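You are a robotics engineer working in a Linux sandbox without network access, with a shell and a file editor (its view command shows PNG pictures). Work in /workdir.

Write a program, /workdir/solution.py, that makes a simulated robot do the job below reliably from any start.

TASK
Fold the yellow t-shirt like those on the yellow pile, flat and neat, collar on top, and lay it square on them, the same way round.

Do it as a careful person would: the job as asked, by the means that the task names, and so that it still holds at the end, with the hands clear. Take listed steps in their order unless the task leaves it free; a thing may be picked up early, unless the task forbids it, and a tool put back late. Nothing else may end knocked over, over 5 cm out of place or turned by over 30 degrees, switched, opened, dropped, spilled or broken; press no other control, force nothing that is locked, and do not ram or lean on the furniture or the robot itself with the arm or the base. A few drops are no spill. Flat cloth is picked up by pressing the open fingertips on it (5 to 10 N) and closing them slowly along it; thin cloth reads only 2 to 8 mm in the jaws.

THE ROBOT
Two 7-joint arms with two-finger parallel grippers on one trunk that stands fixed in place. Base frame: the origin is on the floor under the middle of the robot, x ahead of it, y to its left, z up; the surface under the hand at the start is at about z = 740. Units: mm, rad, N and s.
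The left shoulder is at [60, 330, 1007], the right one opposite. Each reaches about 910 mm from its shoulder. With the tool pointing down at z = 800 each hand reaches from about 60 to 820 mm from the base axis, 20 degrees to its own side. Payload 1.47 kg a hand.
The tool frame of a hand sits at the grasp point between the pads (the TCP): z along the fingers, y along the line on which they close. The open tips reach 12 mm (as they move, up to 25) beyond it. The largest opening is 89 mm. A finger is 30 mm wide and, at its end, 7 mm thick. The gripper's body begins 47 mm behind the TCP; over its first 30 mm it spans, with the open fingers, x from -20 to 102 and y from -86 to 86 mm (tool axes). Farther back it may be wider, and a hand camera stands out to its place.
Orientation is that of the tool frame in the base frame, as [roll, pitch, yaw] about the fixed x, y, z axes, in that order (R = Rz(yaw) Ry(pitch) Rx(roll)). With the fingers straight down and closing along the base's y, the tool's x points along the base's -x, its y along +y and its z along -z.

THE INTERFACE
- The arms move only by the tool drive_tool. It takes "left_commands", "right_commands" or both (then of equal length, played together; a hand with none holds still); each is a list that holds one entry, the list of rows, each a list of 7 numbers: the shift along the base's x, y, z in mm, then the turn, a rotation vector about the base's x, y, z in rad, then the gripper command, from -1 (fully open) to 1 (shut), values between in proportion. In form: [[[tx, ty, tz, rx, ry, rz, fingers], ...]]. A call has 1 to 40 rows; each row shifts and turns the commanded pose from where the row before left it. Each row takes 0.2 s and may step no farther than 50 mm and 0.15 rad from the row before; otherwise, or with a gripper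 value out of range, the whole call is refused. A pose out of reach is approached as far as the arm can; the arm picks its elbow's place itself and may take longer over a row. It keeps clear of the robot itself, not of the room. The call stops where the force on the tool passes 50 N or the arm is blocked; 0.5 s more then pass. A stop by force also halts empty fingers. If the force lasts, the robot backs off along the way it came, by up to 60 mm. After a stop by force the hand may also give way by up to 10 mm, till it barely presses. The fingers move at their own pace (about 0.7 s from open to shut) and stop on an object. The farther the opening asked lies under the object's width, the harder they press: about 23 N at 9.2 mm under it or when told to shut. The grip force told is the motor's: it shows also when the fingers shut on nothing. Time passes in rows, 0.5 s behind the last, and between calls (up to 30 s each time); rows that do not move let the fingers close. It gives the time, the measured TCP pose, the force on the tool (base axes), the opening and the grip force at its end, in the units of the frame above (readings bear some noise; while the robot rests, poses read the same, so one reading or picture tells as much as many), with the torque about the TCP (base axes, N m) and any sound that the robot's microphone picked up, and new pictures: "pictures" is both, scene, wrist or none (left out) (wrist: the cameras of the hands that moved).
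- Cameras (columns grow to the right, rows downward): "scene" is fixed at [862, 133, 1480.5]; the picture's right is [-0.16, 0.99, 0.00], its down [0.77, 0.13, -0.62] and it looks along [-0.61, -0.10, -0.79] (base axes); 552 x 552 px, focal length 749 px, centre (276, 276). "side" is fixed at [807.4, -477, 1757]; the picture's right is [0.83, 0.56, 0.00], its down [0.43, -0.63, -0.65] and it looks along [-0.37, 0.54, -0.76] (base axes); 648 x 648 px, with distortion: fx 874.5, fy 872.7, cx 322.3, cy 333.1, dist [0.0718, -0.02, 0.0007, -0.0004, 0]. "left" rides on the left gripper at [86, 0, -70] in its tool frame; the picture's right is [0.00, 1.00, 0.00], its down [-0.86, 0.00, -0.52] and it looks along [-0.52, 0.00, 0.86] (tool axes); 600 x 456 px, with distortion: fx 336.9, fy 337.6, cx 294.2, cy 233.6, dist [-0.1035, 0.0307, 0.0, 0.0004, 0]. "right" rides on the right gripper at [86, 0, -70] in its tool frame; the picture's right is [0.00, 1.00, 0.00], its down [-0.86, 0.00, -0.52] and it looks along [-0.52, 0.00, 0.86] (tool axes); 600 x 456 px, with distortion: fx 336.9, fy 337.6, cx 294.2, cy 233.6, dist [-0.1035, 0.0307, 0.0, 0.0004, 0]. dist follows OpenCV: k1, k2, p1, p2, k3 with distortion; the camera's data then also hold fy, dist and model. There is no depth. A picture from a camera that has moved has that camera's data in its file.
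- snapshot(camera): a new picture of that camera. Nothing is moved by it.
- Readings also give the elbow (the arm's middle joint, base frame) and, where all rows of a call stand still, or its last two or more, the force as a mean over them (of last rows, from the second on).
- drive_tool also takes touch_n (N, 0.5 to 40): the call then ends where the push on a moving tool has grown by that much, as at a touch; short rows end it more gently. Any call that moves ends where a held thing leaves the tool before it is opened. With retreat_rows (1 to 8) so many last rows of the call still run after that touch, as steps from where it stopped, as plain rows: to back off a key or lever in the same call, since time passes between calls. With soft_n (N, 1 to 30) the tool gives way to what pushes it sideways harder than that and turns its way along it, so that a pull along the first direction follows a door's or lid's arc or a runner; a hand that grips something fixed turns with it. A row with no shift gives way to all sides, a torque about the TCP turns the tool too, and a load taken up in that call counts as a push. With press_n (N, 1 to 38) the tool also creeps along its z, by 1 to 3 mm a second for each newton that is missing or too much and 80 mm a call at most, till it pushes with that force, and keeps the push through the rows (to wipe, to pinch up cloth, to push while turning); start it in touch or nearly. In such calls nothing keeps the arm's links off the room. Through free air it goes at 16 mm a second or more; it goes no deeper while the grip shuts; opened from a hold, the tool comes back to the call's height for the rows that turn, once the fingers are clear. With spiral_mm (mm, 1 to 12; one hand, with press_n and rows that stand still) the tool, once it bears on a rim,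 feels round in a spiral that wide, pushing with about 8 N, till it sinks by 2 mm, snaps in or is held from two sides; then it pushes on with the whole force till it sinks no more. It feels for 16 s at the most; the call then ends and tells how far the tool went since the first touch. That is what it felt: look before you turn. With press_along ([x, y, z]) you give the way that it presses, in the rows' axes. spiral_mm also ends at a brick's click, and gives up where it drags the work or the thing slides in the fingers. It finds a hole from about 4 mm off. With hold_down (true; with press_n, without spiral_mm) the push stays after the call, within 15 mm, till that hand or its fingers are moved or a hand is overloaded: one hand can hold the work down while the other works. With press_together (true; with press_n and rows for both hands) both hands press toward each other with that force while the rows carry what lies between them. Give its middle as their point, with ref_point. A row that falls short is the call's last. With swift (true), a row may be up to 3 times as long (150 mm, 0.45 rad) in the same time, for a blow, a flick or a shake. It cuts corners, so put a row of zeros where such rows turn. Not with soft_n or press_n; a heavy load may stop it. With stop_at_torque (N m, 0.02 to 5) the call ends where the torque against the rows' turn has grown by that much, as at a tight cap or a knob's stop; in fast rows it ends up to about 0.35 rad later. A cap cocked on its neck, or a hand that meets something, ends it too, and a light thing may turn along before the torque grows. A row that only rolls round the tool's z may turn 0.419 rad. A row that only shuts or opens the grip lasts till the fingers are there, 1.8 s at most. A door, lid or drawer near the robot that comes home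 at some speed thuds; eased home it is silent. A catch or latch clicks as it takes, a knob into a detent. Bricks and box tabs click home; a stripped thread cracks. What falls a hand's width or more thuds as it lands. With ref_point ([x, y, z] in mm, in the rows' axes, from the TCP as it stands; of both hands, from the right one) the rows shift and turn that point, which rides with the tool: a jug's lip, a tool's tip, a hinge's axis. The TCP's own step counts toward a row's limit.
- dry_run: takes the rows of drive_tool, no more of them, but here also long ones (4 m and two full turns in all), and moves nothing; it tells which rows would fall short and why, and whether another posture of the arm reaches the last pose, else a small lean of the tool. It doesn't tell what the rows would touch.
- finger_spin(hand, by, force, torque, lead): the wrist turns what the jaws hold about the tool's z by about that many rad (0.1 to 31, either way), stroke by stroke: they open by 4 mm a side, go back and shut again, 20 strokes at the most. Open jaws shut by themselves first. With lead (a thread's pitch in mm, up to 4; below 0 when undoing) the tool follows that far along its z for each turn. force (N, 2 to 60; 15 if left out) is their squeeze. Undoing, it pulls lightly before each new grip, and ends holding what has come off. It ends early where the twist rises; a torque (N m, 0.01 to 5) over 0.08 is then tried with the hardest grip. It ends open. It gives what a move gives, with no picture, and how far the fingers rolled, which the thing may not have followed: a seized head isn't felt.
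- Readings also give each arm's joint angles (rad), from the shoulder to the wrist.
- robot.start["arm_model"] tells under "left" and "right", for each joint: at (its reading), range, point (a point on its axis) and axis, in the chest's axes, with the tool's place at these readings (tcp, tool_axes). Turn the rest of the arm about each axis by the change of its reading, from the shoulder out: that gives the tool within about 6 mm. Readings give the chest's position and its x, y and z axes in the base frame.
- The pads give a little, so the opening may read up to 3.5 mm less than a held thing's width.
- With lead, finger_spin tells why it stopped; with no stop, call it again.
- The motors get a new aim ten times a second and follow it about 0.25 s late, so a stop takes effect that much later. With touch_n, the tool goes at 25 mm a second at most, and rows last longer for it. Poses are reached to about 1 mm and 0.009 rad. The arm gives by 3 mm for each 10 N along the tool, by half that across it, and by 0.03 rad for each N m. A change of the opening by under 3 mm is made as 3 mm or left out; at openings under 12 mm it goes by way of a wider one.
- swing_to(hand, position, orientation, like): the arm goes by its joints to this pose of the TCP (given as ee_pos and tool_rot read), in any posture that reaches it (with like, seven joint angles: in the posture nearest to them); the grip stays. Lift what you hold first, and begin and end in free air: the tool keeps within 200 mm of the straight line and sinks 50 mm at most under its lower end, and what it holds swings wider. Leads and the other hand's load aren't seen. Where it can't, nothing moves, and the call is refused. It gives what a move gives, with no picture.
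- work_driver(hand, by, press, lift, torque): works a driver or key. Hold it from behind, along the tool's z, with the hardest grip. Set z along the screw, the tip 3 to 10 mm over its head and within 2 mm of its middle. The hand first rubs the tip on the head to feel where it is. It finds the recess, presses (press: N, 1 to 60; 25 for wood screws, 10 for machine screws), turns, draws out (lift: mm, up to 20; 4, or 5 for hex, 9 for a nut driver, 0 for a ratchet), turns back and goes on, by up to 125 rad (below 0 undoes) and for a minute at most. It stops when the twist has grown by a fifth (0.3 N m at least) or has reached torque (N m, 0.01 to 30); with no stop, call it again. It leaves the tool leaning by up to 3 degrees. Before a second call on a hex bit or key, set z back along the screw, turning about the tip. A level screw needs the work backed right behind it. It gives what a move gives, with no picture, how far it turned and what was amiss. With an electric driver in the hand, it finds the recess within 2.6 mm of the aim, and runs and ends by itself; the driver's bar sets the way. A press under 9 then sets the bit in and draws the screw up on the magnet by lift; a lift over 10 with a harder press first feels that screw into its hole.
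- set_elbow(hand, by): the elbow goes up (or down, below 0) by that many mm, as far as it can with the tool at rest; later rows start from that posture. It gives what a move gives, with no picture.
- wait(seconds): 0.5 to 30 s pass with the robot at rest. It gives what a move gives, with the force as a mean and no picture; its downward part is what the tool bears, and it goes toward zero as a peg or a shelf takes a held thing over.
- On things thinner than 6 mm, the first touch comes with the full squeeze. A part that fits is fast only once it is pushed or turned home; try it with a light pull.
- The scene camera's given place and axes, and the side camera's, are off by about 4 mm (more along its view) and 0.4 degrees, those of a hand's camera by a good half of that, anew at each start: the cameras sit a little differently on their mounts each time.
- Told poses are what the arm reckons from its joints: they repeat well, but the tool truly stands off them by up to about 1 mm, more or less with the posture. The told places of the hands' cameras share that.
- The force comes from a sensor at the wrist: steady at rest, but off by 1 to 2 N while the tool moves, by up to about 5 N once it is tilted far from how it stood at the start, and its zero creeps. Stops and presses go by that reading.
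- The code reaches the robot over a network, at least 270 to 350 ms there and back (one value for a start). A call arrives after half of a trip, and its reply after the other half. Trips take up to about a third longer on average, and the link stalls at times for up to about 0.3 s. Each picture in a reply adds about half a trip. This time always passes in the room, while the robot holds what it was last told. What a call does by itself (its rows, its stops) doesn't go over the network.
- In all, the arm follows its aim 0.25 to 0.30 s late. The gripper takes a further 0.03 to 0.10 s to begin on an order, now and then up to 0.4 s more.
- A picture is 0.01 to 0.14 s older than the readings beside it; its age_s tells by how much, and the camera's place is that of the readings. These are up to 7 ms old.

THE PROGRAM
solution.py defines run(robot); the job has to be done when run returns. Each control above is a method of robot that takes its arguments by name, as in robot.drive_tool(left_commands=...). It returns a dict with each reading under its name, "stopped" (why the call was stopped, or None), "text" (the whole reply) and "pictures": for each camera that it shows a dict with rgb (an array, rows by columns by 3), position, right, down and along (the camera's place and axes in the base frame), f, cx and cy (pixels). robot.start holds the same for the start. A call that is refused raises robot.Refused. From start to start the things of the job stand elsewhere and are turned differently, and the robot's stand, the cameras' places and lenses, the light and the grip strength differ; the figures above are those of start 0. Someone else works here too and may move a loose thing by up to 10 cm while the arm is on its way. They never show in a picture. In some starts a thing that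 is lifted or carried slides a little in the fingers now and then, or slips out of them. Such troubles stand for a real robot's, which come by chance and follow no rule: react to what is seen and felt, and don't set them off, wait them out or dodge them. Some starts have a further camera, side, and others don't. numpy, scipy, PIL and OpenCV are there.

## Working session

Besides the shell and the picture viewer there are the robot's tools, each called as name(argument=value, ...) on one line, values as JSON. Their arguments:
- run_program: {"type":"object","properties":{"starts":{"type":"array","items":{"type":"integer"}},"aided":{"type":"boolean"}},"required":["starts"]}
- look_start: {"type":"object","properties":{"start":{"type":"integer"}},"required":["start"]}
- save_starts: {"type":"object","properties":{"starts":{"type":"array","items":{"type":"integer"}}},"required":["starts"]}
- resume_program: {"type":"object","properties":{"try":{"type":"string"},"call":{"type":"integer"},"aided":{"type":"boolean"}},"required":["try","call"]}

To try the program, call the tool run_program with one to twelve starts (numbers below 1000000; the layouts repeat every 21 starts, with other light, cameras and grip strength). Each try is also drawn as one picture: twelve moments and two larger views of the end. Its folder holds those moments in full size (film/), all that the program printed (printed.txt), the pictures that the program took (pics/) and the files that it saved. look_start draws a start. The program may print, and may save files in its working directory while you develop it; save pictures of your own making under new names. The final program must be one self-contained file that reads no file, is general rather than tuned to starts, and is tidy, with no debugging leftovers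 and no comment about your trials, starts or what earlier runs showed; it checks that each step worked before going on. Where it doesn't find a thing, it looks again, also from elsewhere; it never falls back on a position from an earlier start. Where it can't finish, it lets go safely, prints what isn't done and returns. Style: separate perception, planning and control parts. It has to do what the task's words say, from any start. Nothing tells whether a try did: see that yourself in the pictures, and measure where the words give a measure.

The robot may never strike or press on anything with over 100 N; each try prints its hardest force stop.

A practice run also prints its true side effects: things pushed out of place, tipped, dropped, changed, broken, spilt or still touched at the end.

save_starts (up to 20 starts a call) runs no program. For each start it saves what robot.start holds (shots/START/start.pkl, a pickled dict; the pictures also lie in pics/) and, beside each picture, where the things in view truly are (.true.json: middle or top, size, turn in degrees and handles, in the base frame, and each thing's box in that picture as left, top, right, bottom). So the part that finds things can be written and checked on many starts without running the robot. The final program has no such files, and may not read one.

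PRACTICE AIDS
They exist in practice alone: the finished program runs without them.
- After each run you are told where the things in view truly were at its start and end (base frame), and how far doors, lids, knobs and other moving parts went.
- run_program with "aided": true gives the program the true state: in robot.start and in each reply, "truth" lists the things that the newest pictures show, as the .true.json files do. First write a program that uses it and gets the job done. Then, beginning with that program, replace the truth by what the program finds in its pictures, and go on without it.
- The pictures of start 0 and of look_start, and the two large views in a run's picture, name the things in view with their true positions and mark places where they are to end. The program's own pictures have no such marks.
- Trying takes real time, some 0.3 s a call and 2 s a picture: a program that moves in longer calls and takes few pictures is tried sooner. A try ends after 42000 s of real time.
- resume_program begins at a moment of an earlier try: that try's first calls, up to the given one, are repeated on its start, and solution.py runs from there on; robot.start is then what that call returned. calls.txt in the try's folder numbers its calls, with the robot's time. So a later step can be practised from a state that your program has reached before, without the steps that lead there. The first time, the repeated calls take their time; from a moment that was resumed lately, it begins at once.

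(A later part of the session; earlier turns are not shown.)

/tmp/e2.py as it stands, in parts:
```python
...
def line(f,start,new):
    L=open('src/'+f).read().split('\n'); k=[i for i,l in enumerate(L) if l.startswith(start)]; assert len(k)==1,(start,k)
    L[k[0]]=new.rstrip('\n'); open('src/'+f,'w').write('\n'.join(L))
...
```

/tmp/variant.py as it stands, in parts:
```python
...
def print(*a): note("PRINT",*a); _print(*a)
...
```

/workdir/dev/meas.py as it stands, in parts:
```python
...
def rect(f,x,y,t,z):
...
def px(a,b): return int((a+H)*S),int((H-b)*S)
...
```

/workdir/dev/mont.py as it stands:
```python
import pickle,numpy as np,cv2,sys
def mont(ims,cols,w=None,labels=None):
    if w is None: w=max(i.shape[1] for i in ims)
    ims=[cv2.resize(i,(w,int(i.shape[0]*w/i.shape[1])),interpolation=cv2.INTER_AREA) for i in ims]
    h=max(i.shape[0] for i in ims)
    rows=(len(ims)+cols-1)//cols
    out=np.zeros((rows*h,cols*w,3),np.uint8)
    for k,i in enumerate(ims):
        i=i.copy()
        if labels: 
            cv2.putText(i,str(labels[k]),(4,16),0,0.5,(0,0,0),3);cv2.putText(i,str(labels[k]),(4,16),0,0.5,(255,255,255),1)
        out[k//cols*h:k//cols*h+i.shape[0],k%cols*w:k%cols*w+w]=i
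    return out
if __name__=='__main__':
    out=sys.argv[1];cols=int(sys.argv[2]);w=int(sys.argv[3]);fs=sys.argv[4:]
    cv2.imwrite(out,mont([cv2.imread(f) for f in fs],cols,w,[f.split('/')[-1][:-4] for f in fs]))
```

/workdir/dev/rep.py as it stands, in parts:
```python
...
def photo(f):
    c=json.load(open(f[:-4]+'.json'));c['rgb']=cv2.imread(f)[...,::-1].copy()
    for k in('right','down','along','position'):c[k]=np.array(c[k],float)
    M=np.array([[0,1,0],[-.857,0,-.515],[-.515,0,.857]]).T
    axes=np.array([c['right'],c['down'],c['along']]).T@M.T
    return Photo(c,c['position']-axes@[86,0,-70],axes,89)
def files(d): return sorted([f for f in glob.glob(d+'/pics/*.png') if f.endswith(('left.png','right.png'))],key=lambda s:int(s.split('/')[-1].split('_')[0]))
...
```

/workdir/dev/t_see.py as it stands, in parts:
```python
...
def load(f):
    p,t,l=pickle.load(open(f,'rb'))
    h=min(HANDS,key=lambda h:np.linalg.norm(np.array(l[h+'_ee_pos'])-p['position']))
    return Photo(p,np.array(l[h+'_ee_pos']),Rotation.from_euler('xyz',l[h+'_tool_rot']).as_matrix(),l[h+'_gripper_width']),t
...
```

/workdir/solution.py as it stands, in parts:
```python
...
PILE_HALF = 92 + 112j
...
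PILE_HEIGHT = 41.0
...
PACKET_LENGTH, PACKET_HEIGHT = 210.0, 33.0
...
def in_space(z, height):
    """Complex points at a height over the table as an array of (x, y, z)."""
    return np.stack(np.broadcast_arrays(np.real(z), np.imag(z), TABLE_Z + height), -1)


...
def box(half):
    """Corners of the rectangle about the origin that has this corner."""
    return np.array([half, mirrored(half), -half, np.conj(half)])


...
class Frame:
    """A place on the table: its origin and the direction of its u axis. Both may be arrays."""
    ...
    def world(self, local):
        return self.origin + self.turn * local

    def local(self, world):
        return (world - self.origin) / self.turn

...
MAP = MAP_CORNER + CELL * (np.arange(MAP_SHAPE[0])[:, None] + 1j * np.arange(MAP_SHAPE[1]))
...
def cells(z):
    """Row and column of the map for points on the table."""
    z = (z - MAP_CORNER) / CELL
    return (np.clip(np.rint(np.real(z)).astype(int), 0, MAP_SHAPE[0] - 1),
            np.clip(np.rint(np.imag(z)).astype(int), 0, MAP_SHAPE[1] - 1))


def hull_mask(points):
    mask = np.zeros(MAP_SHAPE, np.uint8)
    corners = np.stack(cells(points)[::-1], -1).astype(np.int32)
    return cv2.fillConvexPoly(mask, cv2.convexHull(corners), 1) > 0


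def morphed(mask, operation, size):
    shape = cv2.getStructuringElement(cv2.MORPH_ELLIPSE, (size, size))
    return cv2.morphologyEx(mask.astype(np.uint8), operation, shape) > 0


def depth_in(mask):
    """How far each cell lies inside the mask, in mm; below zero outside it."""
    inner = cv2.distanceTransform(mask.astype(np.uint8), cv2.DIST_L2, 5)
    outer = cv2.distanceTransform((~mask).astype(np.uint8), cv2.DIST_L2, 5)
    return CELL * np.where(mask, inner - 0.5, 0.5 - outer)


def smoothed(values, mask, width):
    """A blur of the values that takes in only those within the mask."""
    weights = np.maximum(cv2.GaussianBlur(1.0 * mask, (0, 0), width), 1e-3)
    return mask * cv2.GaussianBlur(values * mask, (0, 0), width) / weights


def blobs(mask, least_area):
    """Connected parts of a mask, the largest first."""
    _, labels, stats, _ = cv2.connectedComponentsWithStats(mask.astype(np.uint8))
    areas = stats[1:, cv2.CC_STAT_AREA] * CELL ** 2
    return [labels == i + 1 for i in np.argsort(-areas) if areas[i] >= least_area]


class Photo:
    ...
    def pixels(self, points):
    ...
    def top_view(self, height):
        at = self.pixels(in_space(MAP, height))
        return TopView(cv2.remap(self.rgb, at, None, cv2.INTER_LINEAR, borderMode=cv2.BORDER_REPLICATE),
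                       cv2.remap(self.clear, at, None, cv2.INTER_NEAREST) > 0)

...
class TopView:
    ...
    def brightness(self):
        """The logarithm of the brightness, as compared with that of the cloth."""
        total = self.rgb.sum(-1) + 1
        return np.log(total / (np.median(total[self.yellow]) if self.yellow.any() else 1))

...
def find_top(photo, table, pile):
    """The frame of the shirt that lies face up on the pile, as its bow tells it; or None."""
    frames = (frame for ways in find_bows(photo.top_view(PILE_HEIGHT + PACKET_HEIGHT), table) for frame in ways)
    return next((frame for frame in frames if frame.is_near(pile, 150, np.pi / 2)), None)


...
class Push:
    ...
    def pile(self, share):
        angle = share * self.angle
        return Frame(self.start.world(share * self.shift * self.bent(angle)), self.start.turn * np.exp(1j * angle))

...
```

View /workdir/view/a.png

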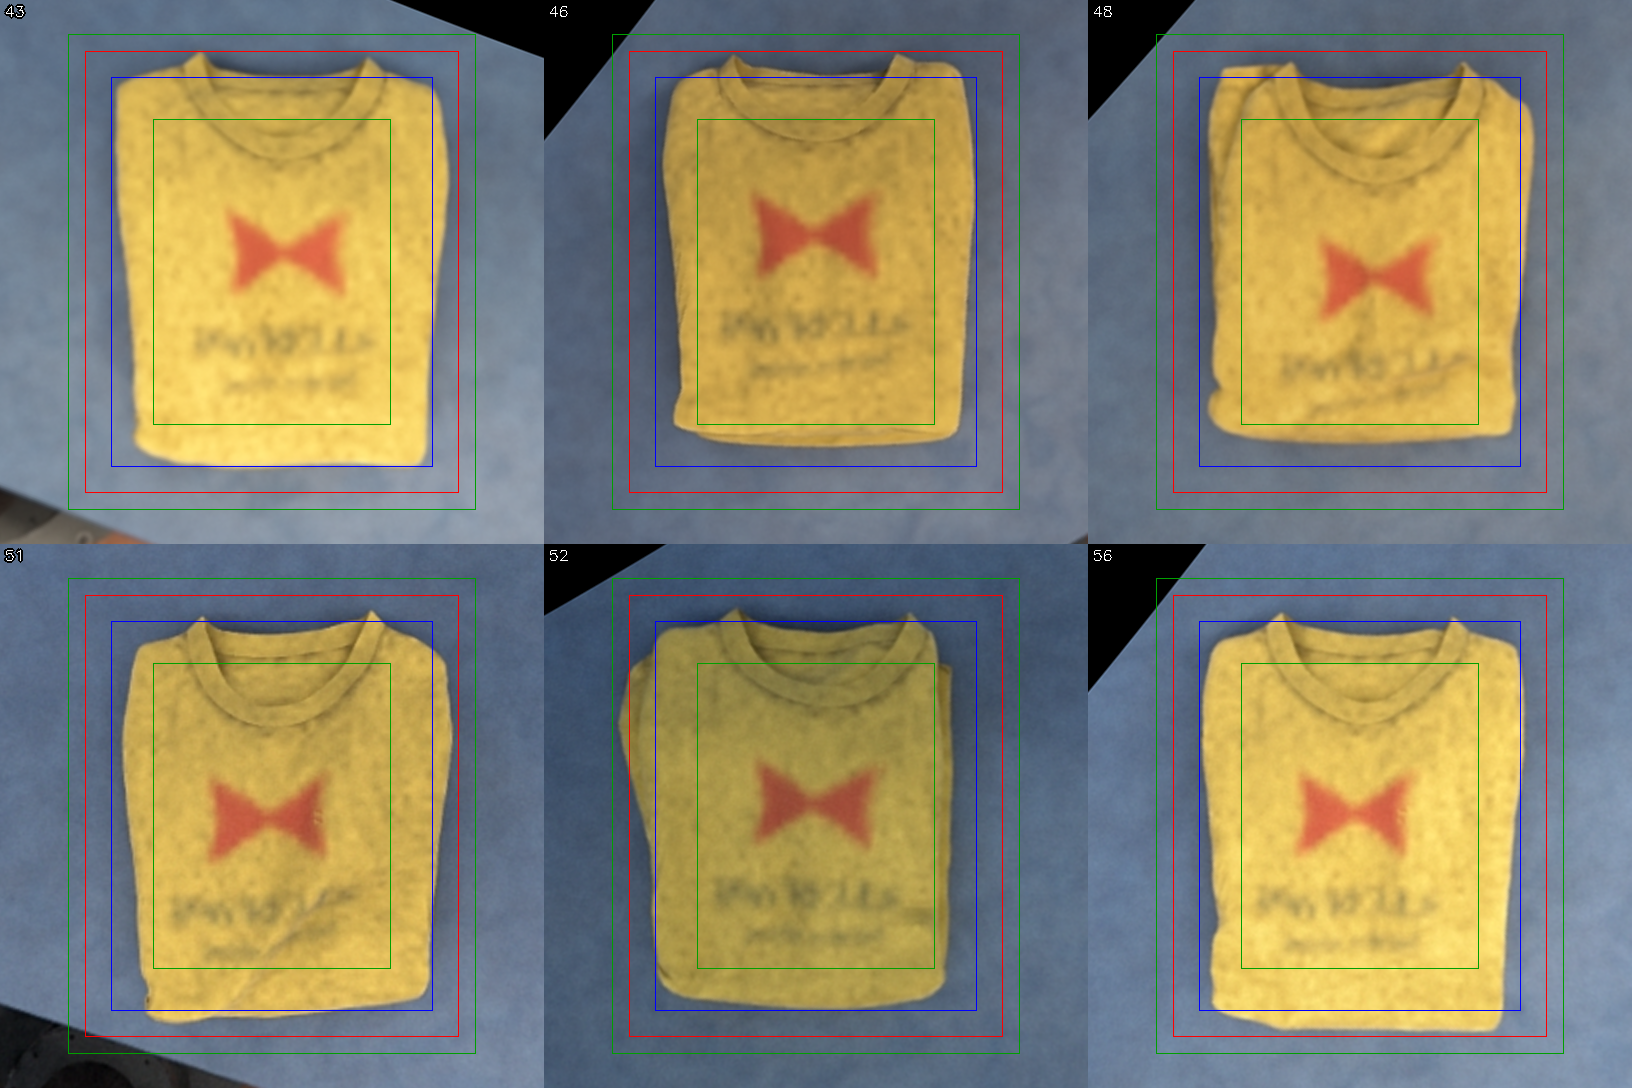

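View /workdir/view/b.png

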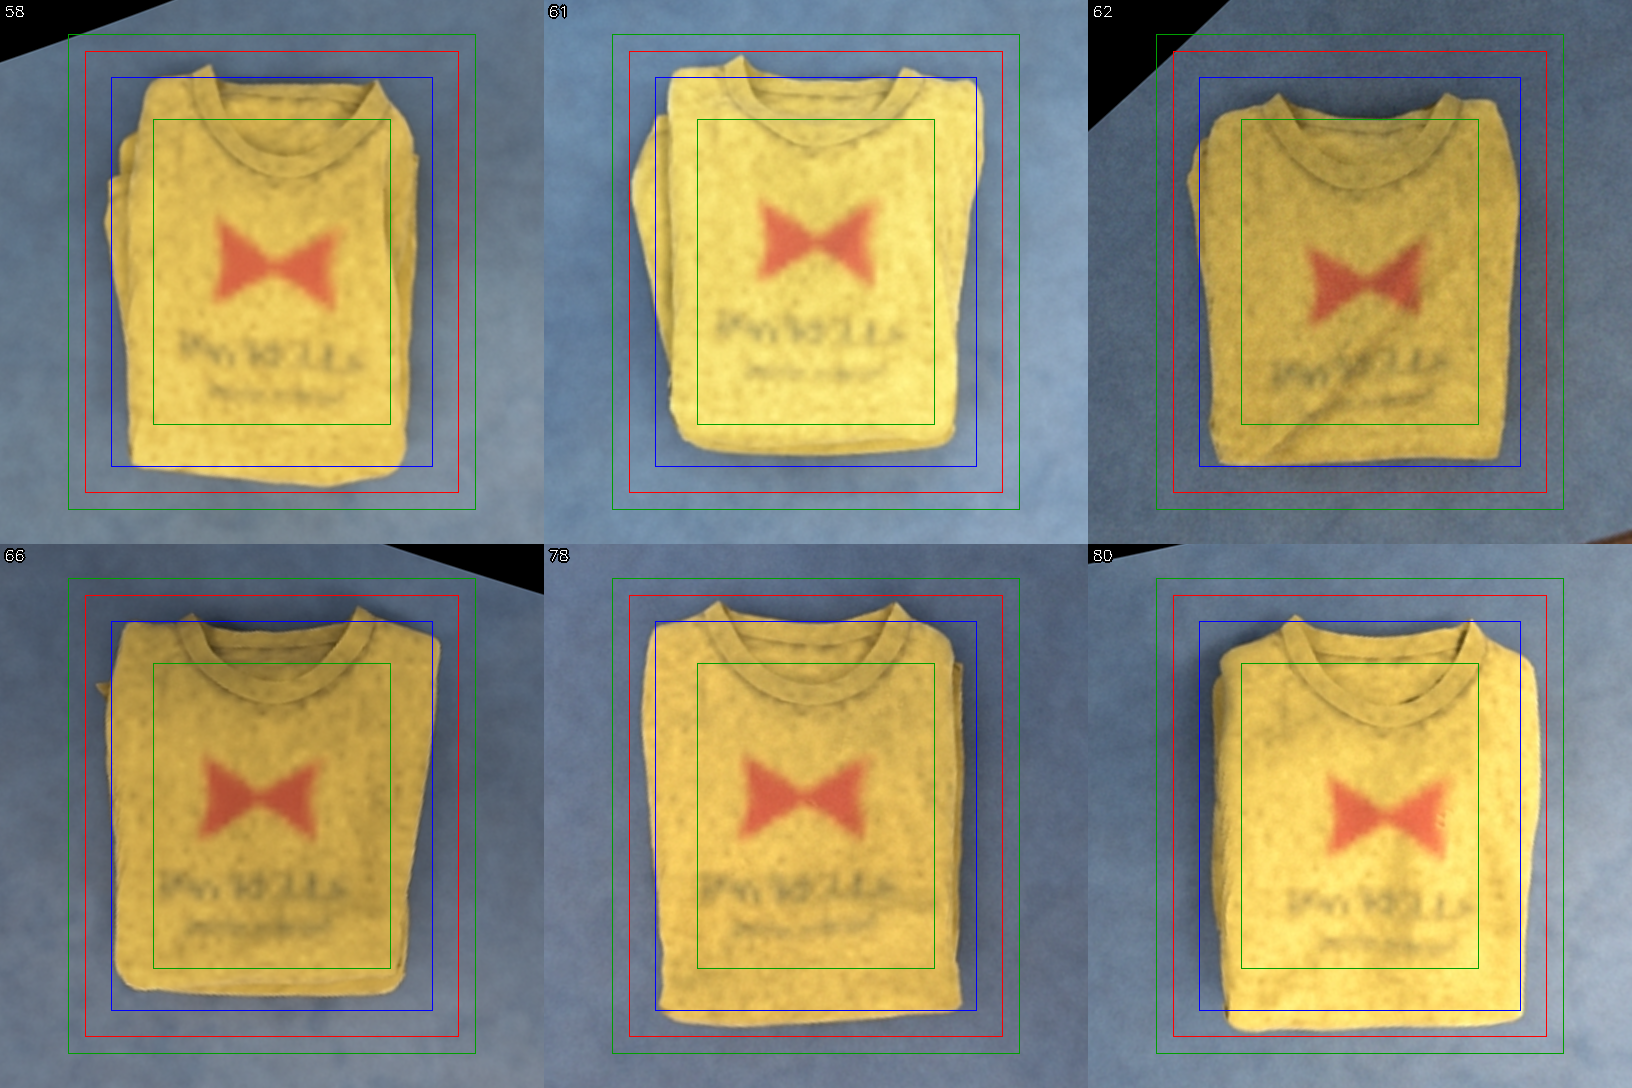

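```bash
cd /workdir && cp solution.py dev/solution_v9.py && cp -r src dev/src_v9 && for d in runs/030_*; do echo $d $(stat -c %y $d/printed.txt | cut -c9-19) $(tail -1 $d/calls.txt) $(grep -vc "Setback\|Its print\|Done" $d/printed.txt); done | sort -k2,3; python dev/rep.py /tmp/rep30.pkl 030; cat > dev/rep6.py <<'E'
import sys,pickle
sys.path.insert(0,'dev')
from rep import *
from mont import mont
R=pickle.load(open('/tmp/rep.pkl','rb'))+pickle.load(open('/tmp/rep30.pkl','rb'));ims=[];lab=[]
H=PILE_HEIGHT+PACKET_HEIGHT/2
for r in R:
    p=photo(r['f']);pile=r['pile'];table=r['table']
    view=p.top_view(H)
    cov=morphed(view.yellow&(table.margins>-40),cv2.MORPH_OPEN,3)|hull_mask(pile.world(box(PILE_HALF/2)))
    stack=next(b for b in blobs(cov,6000) if b[cells(pile.origin)])
    pts=pile.local(MAP[stack]);light=view.brightness();inner=depth_in(stack)>4
    shade=smoothed(light,inner,3)-smoothed(light,inner,.7)
    lv=np.arange(0,61,2.);s=''
    u=np.arange(-140,140,1.2);W=pile.world(u[None]-1j*u[:,None])
    im=cv2.remap(p.rgb,p.pixels(in_space(W,H)),None,1)[...,::-1].astype('u1').copy()
    for side in(-1,1):
        edge=np.where(abs(pts.imag-lv[:,None])<2,side*pts.real,0).max(1)
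        X=(np.arange(66,106)[:,None,None]+np.linspace(-.15,.15,7)[:,None]*(lv-30)).reshape(-1,len(lv))
        sc=shade[cells(pile.world(side*X+1j*lv))].mean(-1);i=sc.argmax()
        out=(edge-X).max(1)
        sp=(side*pts.real)[abs(pts.imag+85)<7].max()
        s+=' | sc %4.1f x %3.0f out %3.0f reach %3.0f sc15 %4.1f flare %2.0f'%(100*sc[i],X[i].mean(),out[i],edge.max(),100*np.max(sc[out>13],initial=0),(side*pts.real).max()-sp)
        for k in(0,-1): cv2.circle(im,(int((side*X[i,k]+140)/1.2),int((140-lv[k])/1.2)),1,(255,0,0),-1)
    n=r['f'][14:16]+'_'+r['f'].split('/')[-1][:4];print(n,s);ims.append(im);lab.append(n)
cv2.imwrite('view/a.png',mont(ims,8,234,lab))
E
python dev/rep6.py
```

```text
runs/030_start51 03 16:39:28 158 399.3 s snapshot 9
runs/030_start78 03 16:42:58 172 416.6 s snapshot 10
runs/030_start52 03 16:46:28 199 475.7 s snapshot 11
runs/030_start66 03 16:46:28 171 421.3 s snapshot 8
runs/030_start56 03 17:03:45 251 604.2 s snapshot 13
runs/030_start58 03 17:12:40 249 639.3 s snapshot 13
runs/030_start48 03 17:15:48 316 825.7 s snapshot 17
runs/030_start80 03 17:34:56 449 1013.2 s snapshot 19
runs/030_start61 03 17:42:54 429 1148.6 s snapshot 23
runs/030_start62 03 18:16:13 736 1700.8 s snapshot 32
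runs/030_start46 03 18:22:22 657 1720.0 s snapshot 34
runs/030_start43 03 18:32:14 688 1790.4 s snapshot 37
runs/030_start43/pics/753_right.png (11+22j) -4
runs/030_start46/pics/707_right.png (3+28j) -1
runs/030_start48/pics/349_right.png (15+3j) 0
runs/030_start51/pics/181_right.png (-3+10j) 3
runs/030_start52/pics/224_right.png (15+16j) -4
runs/030_start56/pics/281_right.png (4+15j) -1
runs/030_start58/pics/294_right.png (9+16j) -6
runs/030_start61/pics/471_right.png (7+27j) -3
runs/030_start62/pics/784_right.png (9+8j) 3
runs/030_start66/pics/207_right.png (-2+21j) 0
runs/030_start78/pics/196_right.png (-2+18j) -1
runs/030_start80/pics/264_right.png (1+17j) 4
runs/030_start80/pics/484_right.png (18+13j) -2
23_165_  | sc  1.8 x  69 out  27 reach  95 sc15  1.8 flare 15 | sc 10.9 x  81 out   6 reach  87 sc15  2.3 flare  7
28_165_  | sc  8.0 x  87 out  14 reach  97 sc15  8.0 flare  8 | sc  1.6 x  72 out  23 reach  91 sc15  1.6 flare  1
45_244_  | sc  1.4 x  81 out  13 reach  93 sc15  1.4 flare  5 | sc  2.7 x  68 out  28 reach  95 sc15  2.7 flare 14
45_592_  | sc  1.2 x  75 out  31 reach 108 sc15  1.2 flare 21 | sc  1.3 x  66 out  24 reach  87 sc15  1.3 flare  1
59_307_  | sc  2.4 x  81 out   6 reach  87 sc15  0.9 flare  7 | sc  2.0 x  78 out  33 reach 108 sc15  2.0 flare 18
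60_241_  | sc  1.8 x  81 out  26 reach 107 sc15  1.8 flare 16 | sc  6.0 x  77 out  20 reach  94 sc15  6.0 flare  7
60_520_  | sc  1.0 x  73 out  31 reach 102 sc15  1.0 flare 13 | sc  7.9 x  77 out  18 reach  95 sc15  7.9 flare 17
60_1053  | sc  7.1 x  99 out  12 reach 111 sc15  6.0 flare 23 | sc  8.5 x  85 out   9 reach  95 sc15  3.9 flare  4
75_185_  | sc  1.7 x  66 out  28 reach  94 sc15  1.7 flare  7 | sc  2.0 x  72 out  33 reach 103 sc15  2.0 flare 27
29_250_  | sc  1.7 x  76 out  16 reach  87 sc15  1.7 flare  3 | sc  2.1 x  73 out  29 reach  98 sc15  2.1 flare 10
32_709_  | sc  0.9 x  78 out   8 reach  86 sc15  0.5 flare  2 | sc  1.2 x  79 out  28 reach 105 sc15  1.2 flare 19
32_858_  | sc  0.6 x  74 out  18 reach  91 sc15  0.6 flare  6 | sc  1.0 x  69 out  36 reach 101 sc15  1.0 flare 19
42_256_  | sc  1.3 x  67 out  32 reach  95 sc15  1.3 flare 13 | sc  7.4 x  92 out  11 reach 103 sc15  3.2 flare 14
47_183_  | sc  1.8 x  82 out  32 reach 115 sc15  1.8 flare 24 | sc  3.8 x  80 out   6 reach  86 sc15  0.7 flare  1
47_353_  | sc  1.5 x  82 out  30 reach 115 sc15  1.5 flare 30 | sc  1.8 x  80 out   5 reach  86 sc15  1.1 flare  3
47_500_  | sc  2.1 x  71 out  36 reach 107 sc15  2.1 flare 12 | sc  1.8 x  86 out  17 reach 103 sc15  1.8 flare 14
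55_241_  | sc  1.6 x  66 out  30 reach  96 sc15  1.6 flare  8 | sc  0.8 x  66 out  32 reach  98 sc15  0.8 flare 12
57_300_  | sc 11.6 x  81 out  22 reach 103 sc15 11.6 flare 20 | sc  2.5 x  76 out  32 reach 103 sc15  2.5 flare 16
43_753_  | sc  1.2 x  85 out   6 reach  92 sc15  0.7 flare  8 | sc  1.2 x  70 out  35 reach 101 sc15  1.2 flare 15
46_707_  | sc  2.1 x  82 out   9 reach  92 sc15  0.6 flare  7 | sc  1.5 x  66 out  29 reach  90 sc15  1.5 flare  7
48_349_  | sc  8.0 x  81 out   6 reach  87 sc15  1.9 flare  0 | sc  1.1 x  72 out  35 reach 104 sc15  1.1 flare 14
51_181_  | sc  1.0 x  70 out  22 reach  90 sc15  1.0 flare  9 | sc  1.2 x  87 out  18 reach 104 sc15  1.2 flare 17
52_224_  | sc  4.7 x  92 out  10 reach 104 sc15  1.7 flare 18 | sc  2.0 x  75 out  14 reach  85 sc15  2.0 flare  5
56_281_  | sc  1.1 x  81 out   7 reach  89 sc15  0.9 flare  3 | sc  1.3 x  93 out   7 reach 100 sc15  1.2 flare 15
58_294_  | sc  7.0 x  84 out  12 reach  96 sc15  6.1 flare 12 | sc  8.5 x  71 out  19 reach  87 sc15  8.5 flare  9
61_471_  | sc 11.4 x  87 out  20 reach 107 sc15 11.4 flare 23 | sc  2.7 x  76 out  21 reach  97 sc15  2.7 flare 17
62_784_  | sc  5.8 x  89 out   8 reach  98 sc15  2.2 flare 10 | sc  2.2 x  67 out  32 reach  96 sc15  2.2 flare 13
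66_207_  | sc  1.7 x  88 out   7 reach  95 sc15  1.1 flare  8 | sc  1.8 x  73 out  27 reach  97 sc15  1.8 flare 21
78_196_  | sc  1.2 x  90 out  15 reach 101 sc15  1.2 flare 10 | sc  1.0 x  72 out  16 reach  86 sc15  1.0 flare  5
80_264_  | sc  1.0 x  83 out  31 reach 114 sc15  1.0 flare 24 | sc  1.3 x  90 out  18 reach 104 sc15  1.3 flare 15
80_484_  | sc  2.2 x  82 out   6 reach  88 sc15  0.5 flare  4 | sc  1.5 x  77 out  31 reach 104 sc15  1.5 flare 11
```

View /workdir/view/a.png

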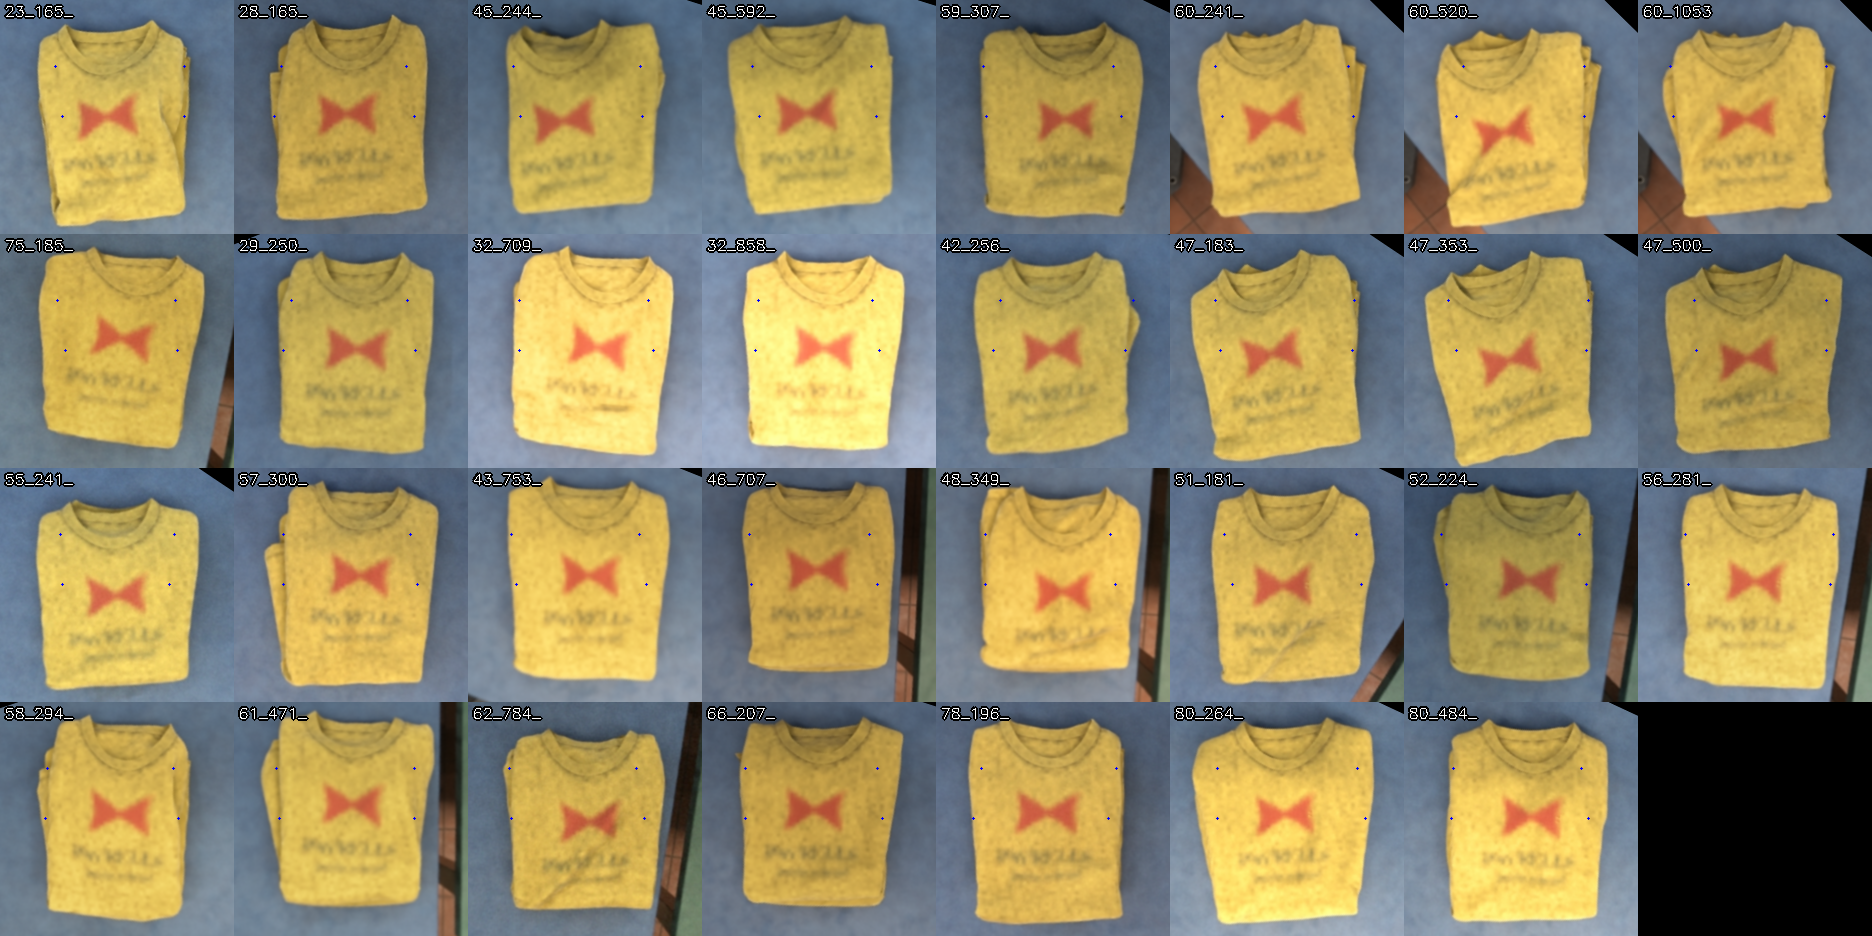

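```bash
cd /workdir && sed -n '/^class Push/,/^def side_fold/p' solution.py; sed -n '/    def pusher_cost/,/^def glide/p' solution.py; python - <<'E'
import sys,pickle
sys.path.insert(0,'dev')
from rep import *
import meas
from mont import mont
R={r['f'][14:16]:r for r in pickle.load(open('/tmp/rep30.pkl','rb'))+pickle.load(open('/tmp/rep.pkl','rb'))}
T={46:(665,-80,-120),48:(585,-112,-117),51:(549,-147,-72),52:(508,-13,-87),56:(580,-42,-113),61:(663,48,-112),62:(587,-54,-106),78:(569,-74,-53),80:(578,-491,-120),42:(739,-253,-65),32:(525,-117,-66),47:(648,-376,-75),43:(474,-332,-69),58:(521,-201,-95),66:(668,-254,-64),29:(523,-263,-105),55:(519,-392,-64)}
for k,v in T.items():
    r=R[str(k)];f=files(r['f'].split('/pics')[0])[-1];p=photo(f);true=Frame(complex(*v[:2]),np.exp(1j*np.radians(v[2])))
    t=find_top(p,r['table'],true);q=photo(r['f'])
    print(k,'before',np.round(r['pile'].local(r['top'].origin)),round(np.degrees(np.angle(r['top'].turn/r['pile'].turn))),'after',np.round(true.local(t.origin)),round(np.degrees(np.angle(t.turn/true.turn))),'slide',np.round(r['pile'].local(true.origin)),'eyes',np.round(r['pile'].local(complex(*q.eye[:2]))),np.round(true.local(complex(*p.eye[:2]))))
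fs=files('runs/030_start52')[-4:]+files('runs/030_start61')[-4:]
cv2.imwrite('view/a.png',mont([cv2.imread(f) for f in fs],4,480,[f[14:] for f in fs]))
E
```

```text
class Push:
    """An even slide of the pile from one frame to another, by two fingertips at one of its sides. Frames may be arrays."""

    def __init__(self, start, goal):
        self.start, self.angle = start, np.angle(goal.turn / start.turn)
        self.shift = start.local(goal.origin) / self.bent(self.angle)
        self.way = 1j ** np.rint(np.angle(self.shift) / (np.pi / 2))
        half = np.where(np.abs(self.way.real) > 0.5, PILE_HALF, 1j * np.conj(PILE_HALF))
        run = np.maximum(np.real(self.shift / self.way), 1.0)
        drift = np.imag(self.shift / self.way) / run
        aside = -RUB_RADIUS ** 2 * self.angle / run - half.real * drift  # where the force has to act
        self.contact = self.way * (-half.real - 9 + 1j * aside)
        self.cost = 1 + run / 1000 + penalty(np.abs(drift), 0.05, 0.3) + penalty(np.abs(aside) - half.imag, -100, -60)

    @staticmethod
    def bent(angle):
        """The chord of an arc of unit length that turns by this angle."""
        return np.exp(0.5j * angle) * np.sinc(angle / (2 * np.pi))

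    def pile(self, share):
        angle = share * self.angle
        return Frame(self.start.world(share * self.shift * self.bent(angle)), self.start.turn * np.exp(1j * angle))

    def swept(self):
        """Points (last axis) over which the pile's rim passes."""
        return np.concatenate([self.pile(share).each(PILE_RIM[::11]) for share in (0.25, 0.5, 0.75, 1.0)], -1)

    def pose(self, hand, share, gap=0.0):
        """The open hand, with its camera away from the pile, after this share of the way."""
        pile = self.pile(share)
        point, yaw = pile.world(self.contact - gap * self.way), -pile.turn * self.way
        lean = unit(point - SHOULDERS[hand]) * np.clip((np.abs(point - SHOULDERS[hand]) - 660) / 400, 0, 0.18)
        return Pose(point, 4 + finger_reach(WIDE_OPEN) - FINGERTIP + 38 * np.abs(np.imag(lean / yaw)), yaw, lean)

    def poses(self, hand, count):
        """From beside the pile to the end of the way, and back off it."""
        pushing = [self.pose(hand, share) for share in np.linspace(0, 1, count)]
        return [self.pose(hand, 0, 35), *pushing, self.pose(hand, 1, 25)]


def side_fold(side, corner, sleeve, second=False):
    def pusher_cost(self, push, hand, cloth=None):
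        """How hard a push is for this hand."""
        costs = []
        for pose in push.poses(hand, 4):
            out = pose.point - SHOULDERS[hand]
            cost = (penalty(np.abs(out), 660, 750) + self.reach_cost(hand, pose.point)
                    + penalty(np.abs(np.angle(pose.yaw / out)), 1.6, 2.65) + penalty(-self.table.margin(pose.point), 0, 40))
            costs.append(cost + (0 if cloth is None else np.clip((cloth.depth(pose.point) + 50) / 25, 0, 4)))
        return np.max(costs, 0)

    def push_cost(self, start, goals, cloth=None):
        """How hard it is to slide the pile to these goals, keeping it on the table and off the shirt."""
        push = Push(start, goals)
        cost = push.cost + np.min([self.pusher_cost(push, hand, cloth) for hand in HANDS], 0)
        rims = push.swept()
        cost += penalty(-self.table.margin(rims).min(-1), -30, 0)
        return cost if cloth is None else cost + penalty(cloth.depth(rims).max(-1), -50, -5)

    def push(self, wish, home, cloth):
        """The hand and the push that serve a wish, a cost for places of the pile, best; or None if it may stay.

        The pile goes only where one more push brings it home again with ease.
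        """
        near = frame_grid(*2 * [np.arange(-420, 421, 20)], np.arange(-8, 9) * 0.15)
        goals = Frame(home.world(near.origin), home.turn * near.turn)
        goals = goals[np.isfinite(Push(self.pile, goals).cost)]
        back = np.where(goals.is_near(home, 25, 0.2), 0, self.push_cost(goals, home))
        cost = self.push_cost(self.pile, goals, cloth) + np.where(back < 2.2, back, np.inf)
        goals, cost = goals[np.isfinite(cost)], 0.6 + 0.6 * cost[np.isfinite(cost)]
        or_staying = Frame(np.append(goals.origin, self.pile.origin), np.append(goals.turn, self.pile.turn))
        cost = np.append(cost, 0) + wish(or_staying)
        if np.argmin(cost) == len(cost) - 1:
            return None
        push = Push(self.pile, goals[np.argmin(cost)])
        return min(HANDS, key=lambda hand: self.pusher_cost(push, hand, cloth)), push


def glide(start, end, step=150.0):
46 before (3+28j) -1 after (5+31j) -1 slide (-188+64j) eyes (2+1j) (18-2j)
48 before (15+3j) 0 after (13+8j) 2 slide (-191+56j) eyes (1+2j) (6+11j)
51 before (-3+10j) 3 after (1+9j) 2 slide (-137+16j) eyes (2-1j) (9-0j)
52 before (15+16j) -4 after (5+18j) -3 slide (-228+16j) eyes (-2+2j) (4+11j)
56 before (4+15j) -1 after 12j 2 slide (-247+76j) eyes (-1-2j) (8+2j)
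61 before (7+27j) -3 after (6+26j) -2 slide (-305+73j) eyes (1+2j) (5-27j)
62 before (9+8j) 3 after (7+5j) 5 slide (-153+28j) eyes (2-2j) (8+0j)
78 before (-2+18j) -1 after (-2+22j) 0 slide (-153-21j) eyes (2+1j) (7+12j)
80 before (18+13j) -2 after (19+11j) -1 slide (160-81j) eyes (1+1j) (-7+6j)
42 before (3+13j) 6 after (4+14j) 8 slide (191-16j) eyes (1-1j) (-19-38j)
32 before (10+14j) -5 after (8+16j) -3 slide (-171-16j) eyes (1+2j) (7+9j)
47 before (-5+3j) 8 after (-5+3j) 8 slide (116-21j) eyes (-1-1j) (-7+2j)
43 before (11+22j) -4 after (14+22j) -3 slide (-3+1j) eyes (8+14j) (11+13j)
58 before (9+16j) -6 after (7+13j) -5 slide (1+3j) eyes (-1-1j) (-3-4j)
66 before (-2+21j) 0 after (-3+20j) 1 slide (1+1j) eyes (2+1j) -0j
29 before (11+13j) -2 after (14+10j) -2 slide (-3+3j) eyes -2j (4-5j)
55 before (3-1j) 4 after (2-4j) 4 slide (1+3j) eyes (-1-3j) (-2-6j)
```

View /workdir/view/a.png

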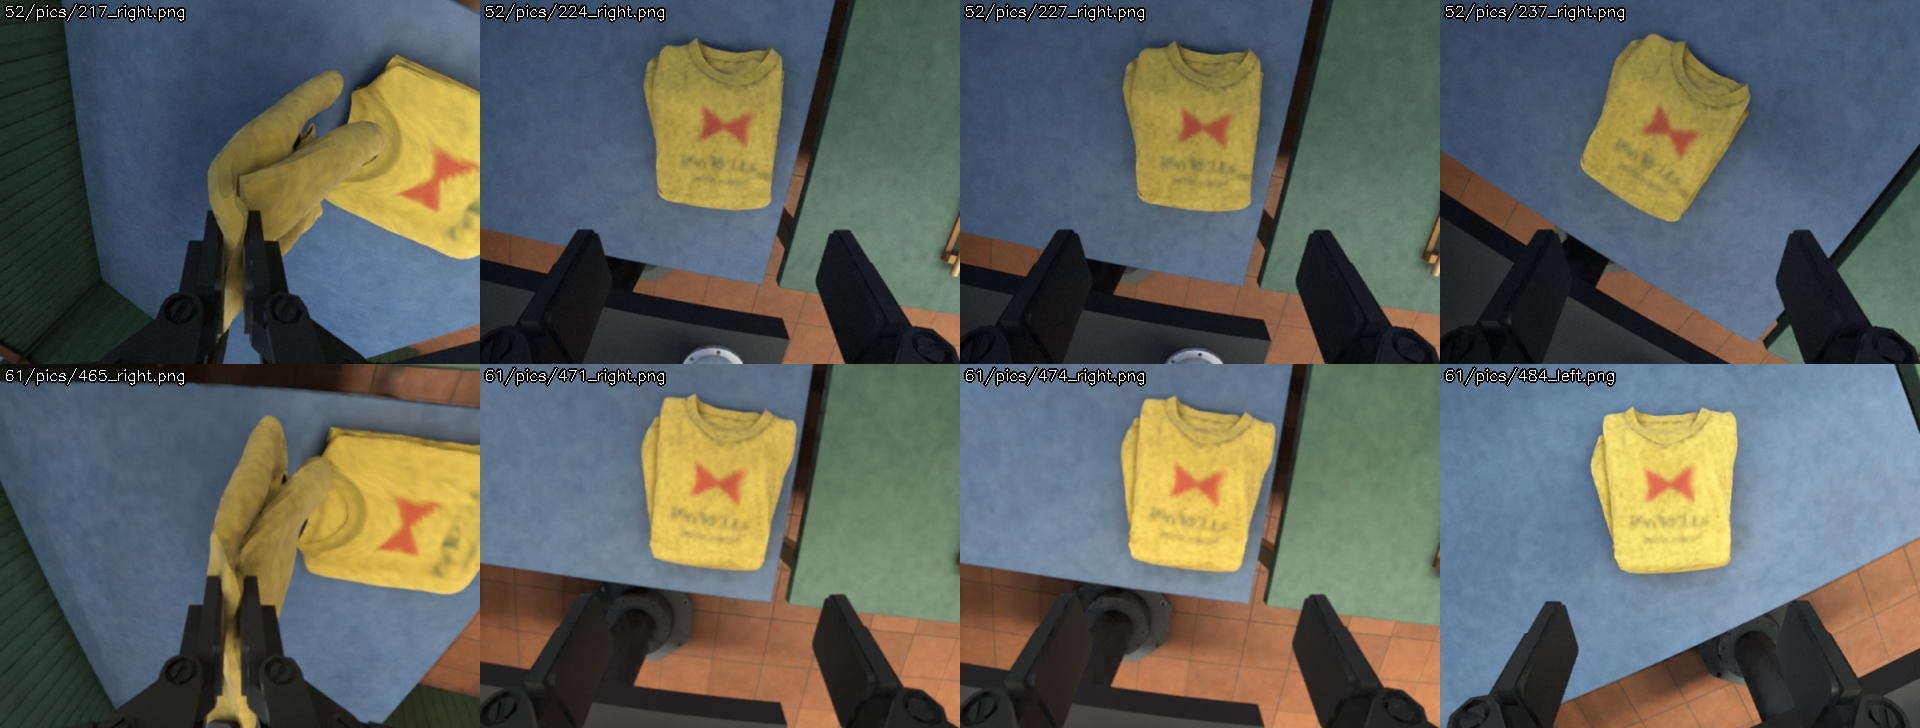

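```bash
cd /workdir && python - <<'E'
import sys
sys.path.insert(0,'dev')
from rep import *
import meas
from mont import mont
meas.S=4;ims=[]
for k,v in {52:(508,-13,-87),61:(663,48,-112),58:(521,-201,-95)}.items():
    o,U,V=meas.rect(files(f'runs/030_start{k}')[-1],*v,795)
    g=o[...,2].astype(float);m=np.median(g[500:780,400:500]);g=np.clip((g/m-.6)/.55*255,0,255).astype('u1')
    g=cv2.cvtColor(g,cv2.COLOR_GRAY2BGR)
    for x in range(-120,-59,10):
        cv2.line(g,meas.px(x,135),meas.px(x,128),(0,255,255));cv2.line(g,meas.px(x,61),meas.px(x,59),(0,0,255));cv2.putText(g,str(-x),meas.px(x-3,137),0,.4,(0,255,255))
    ims.append(g[60:900,100:620])
cv2.imwrite('view/a.png',mont(ims,3,520,[52,61,58]))
E
```

```text
(no output)
```

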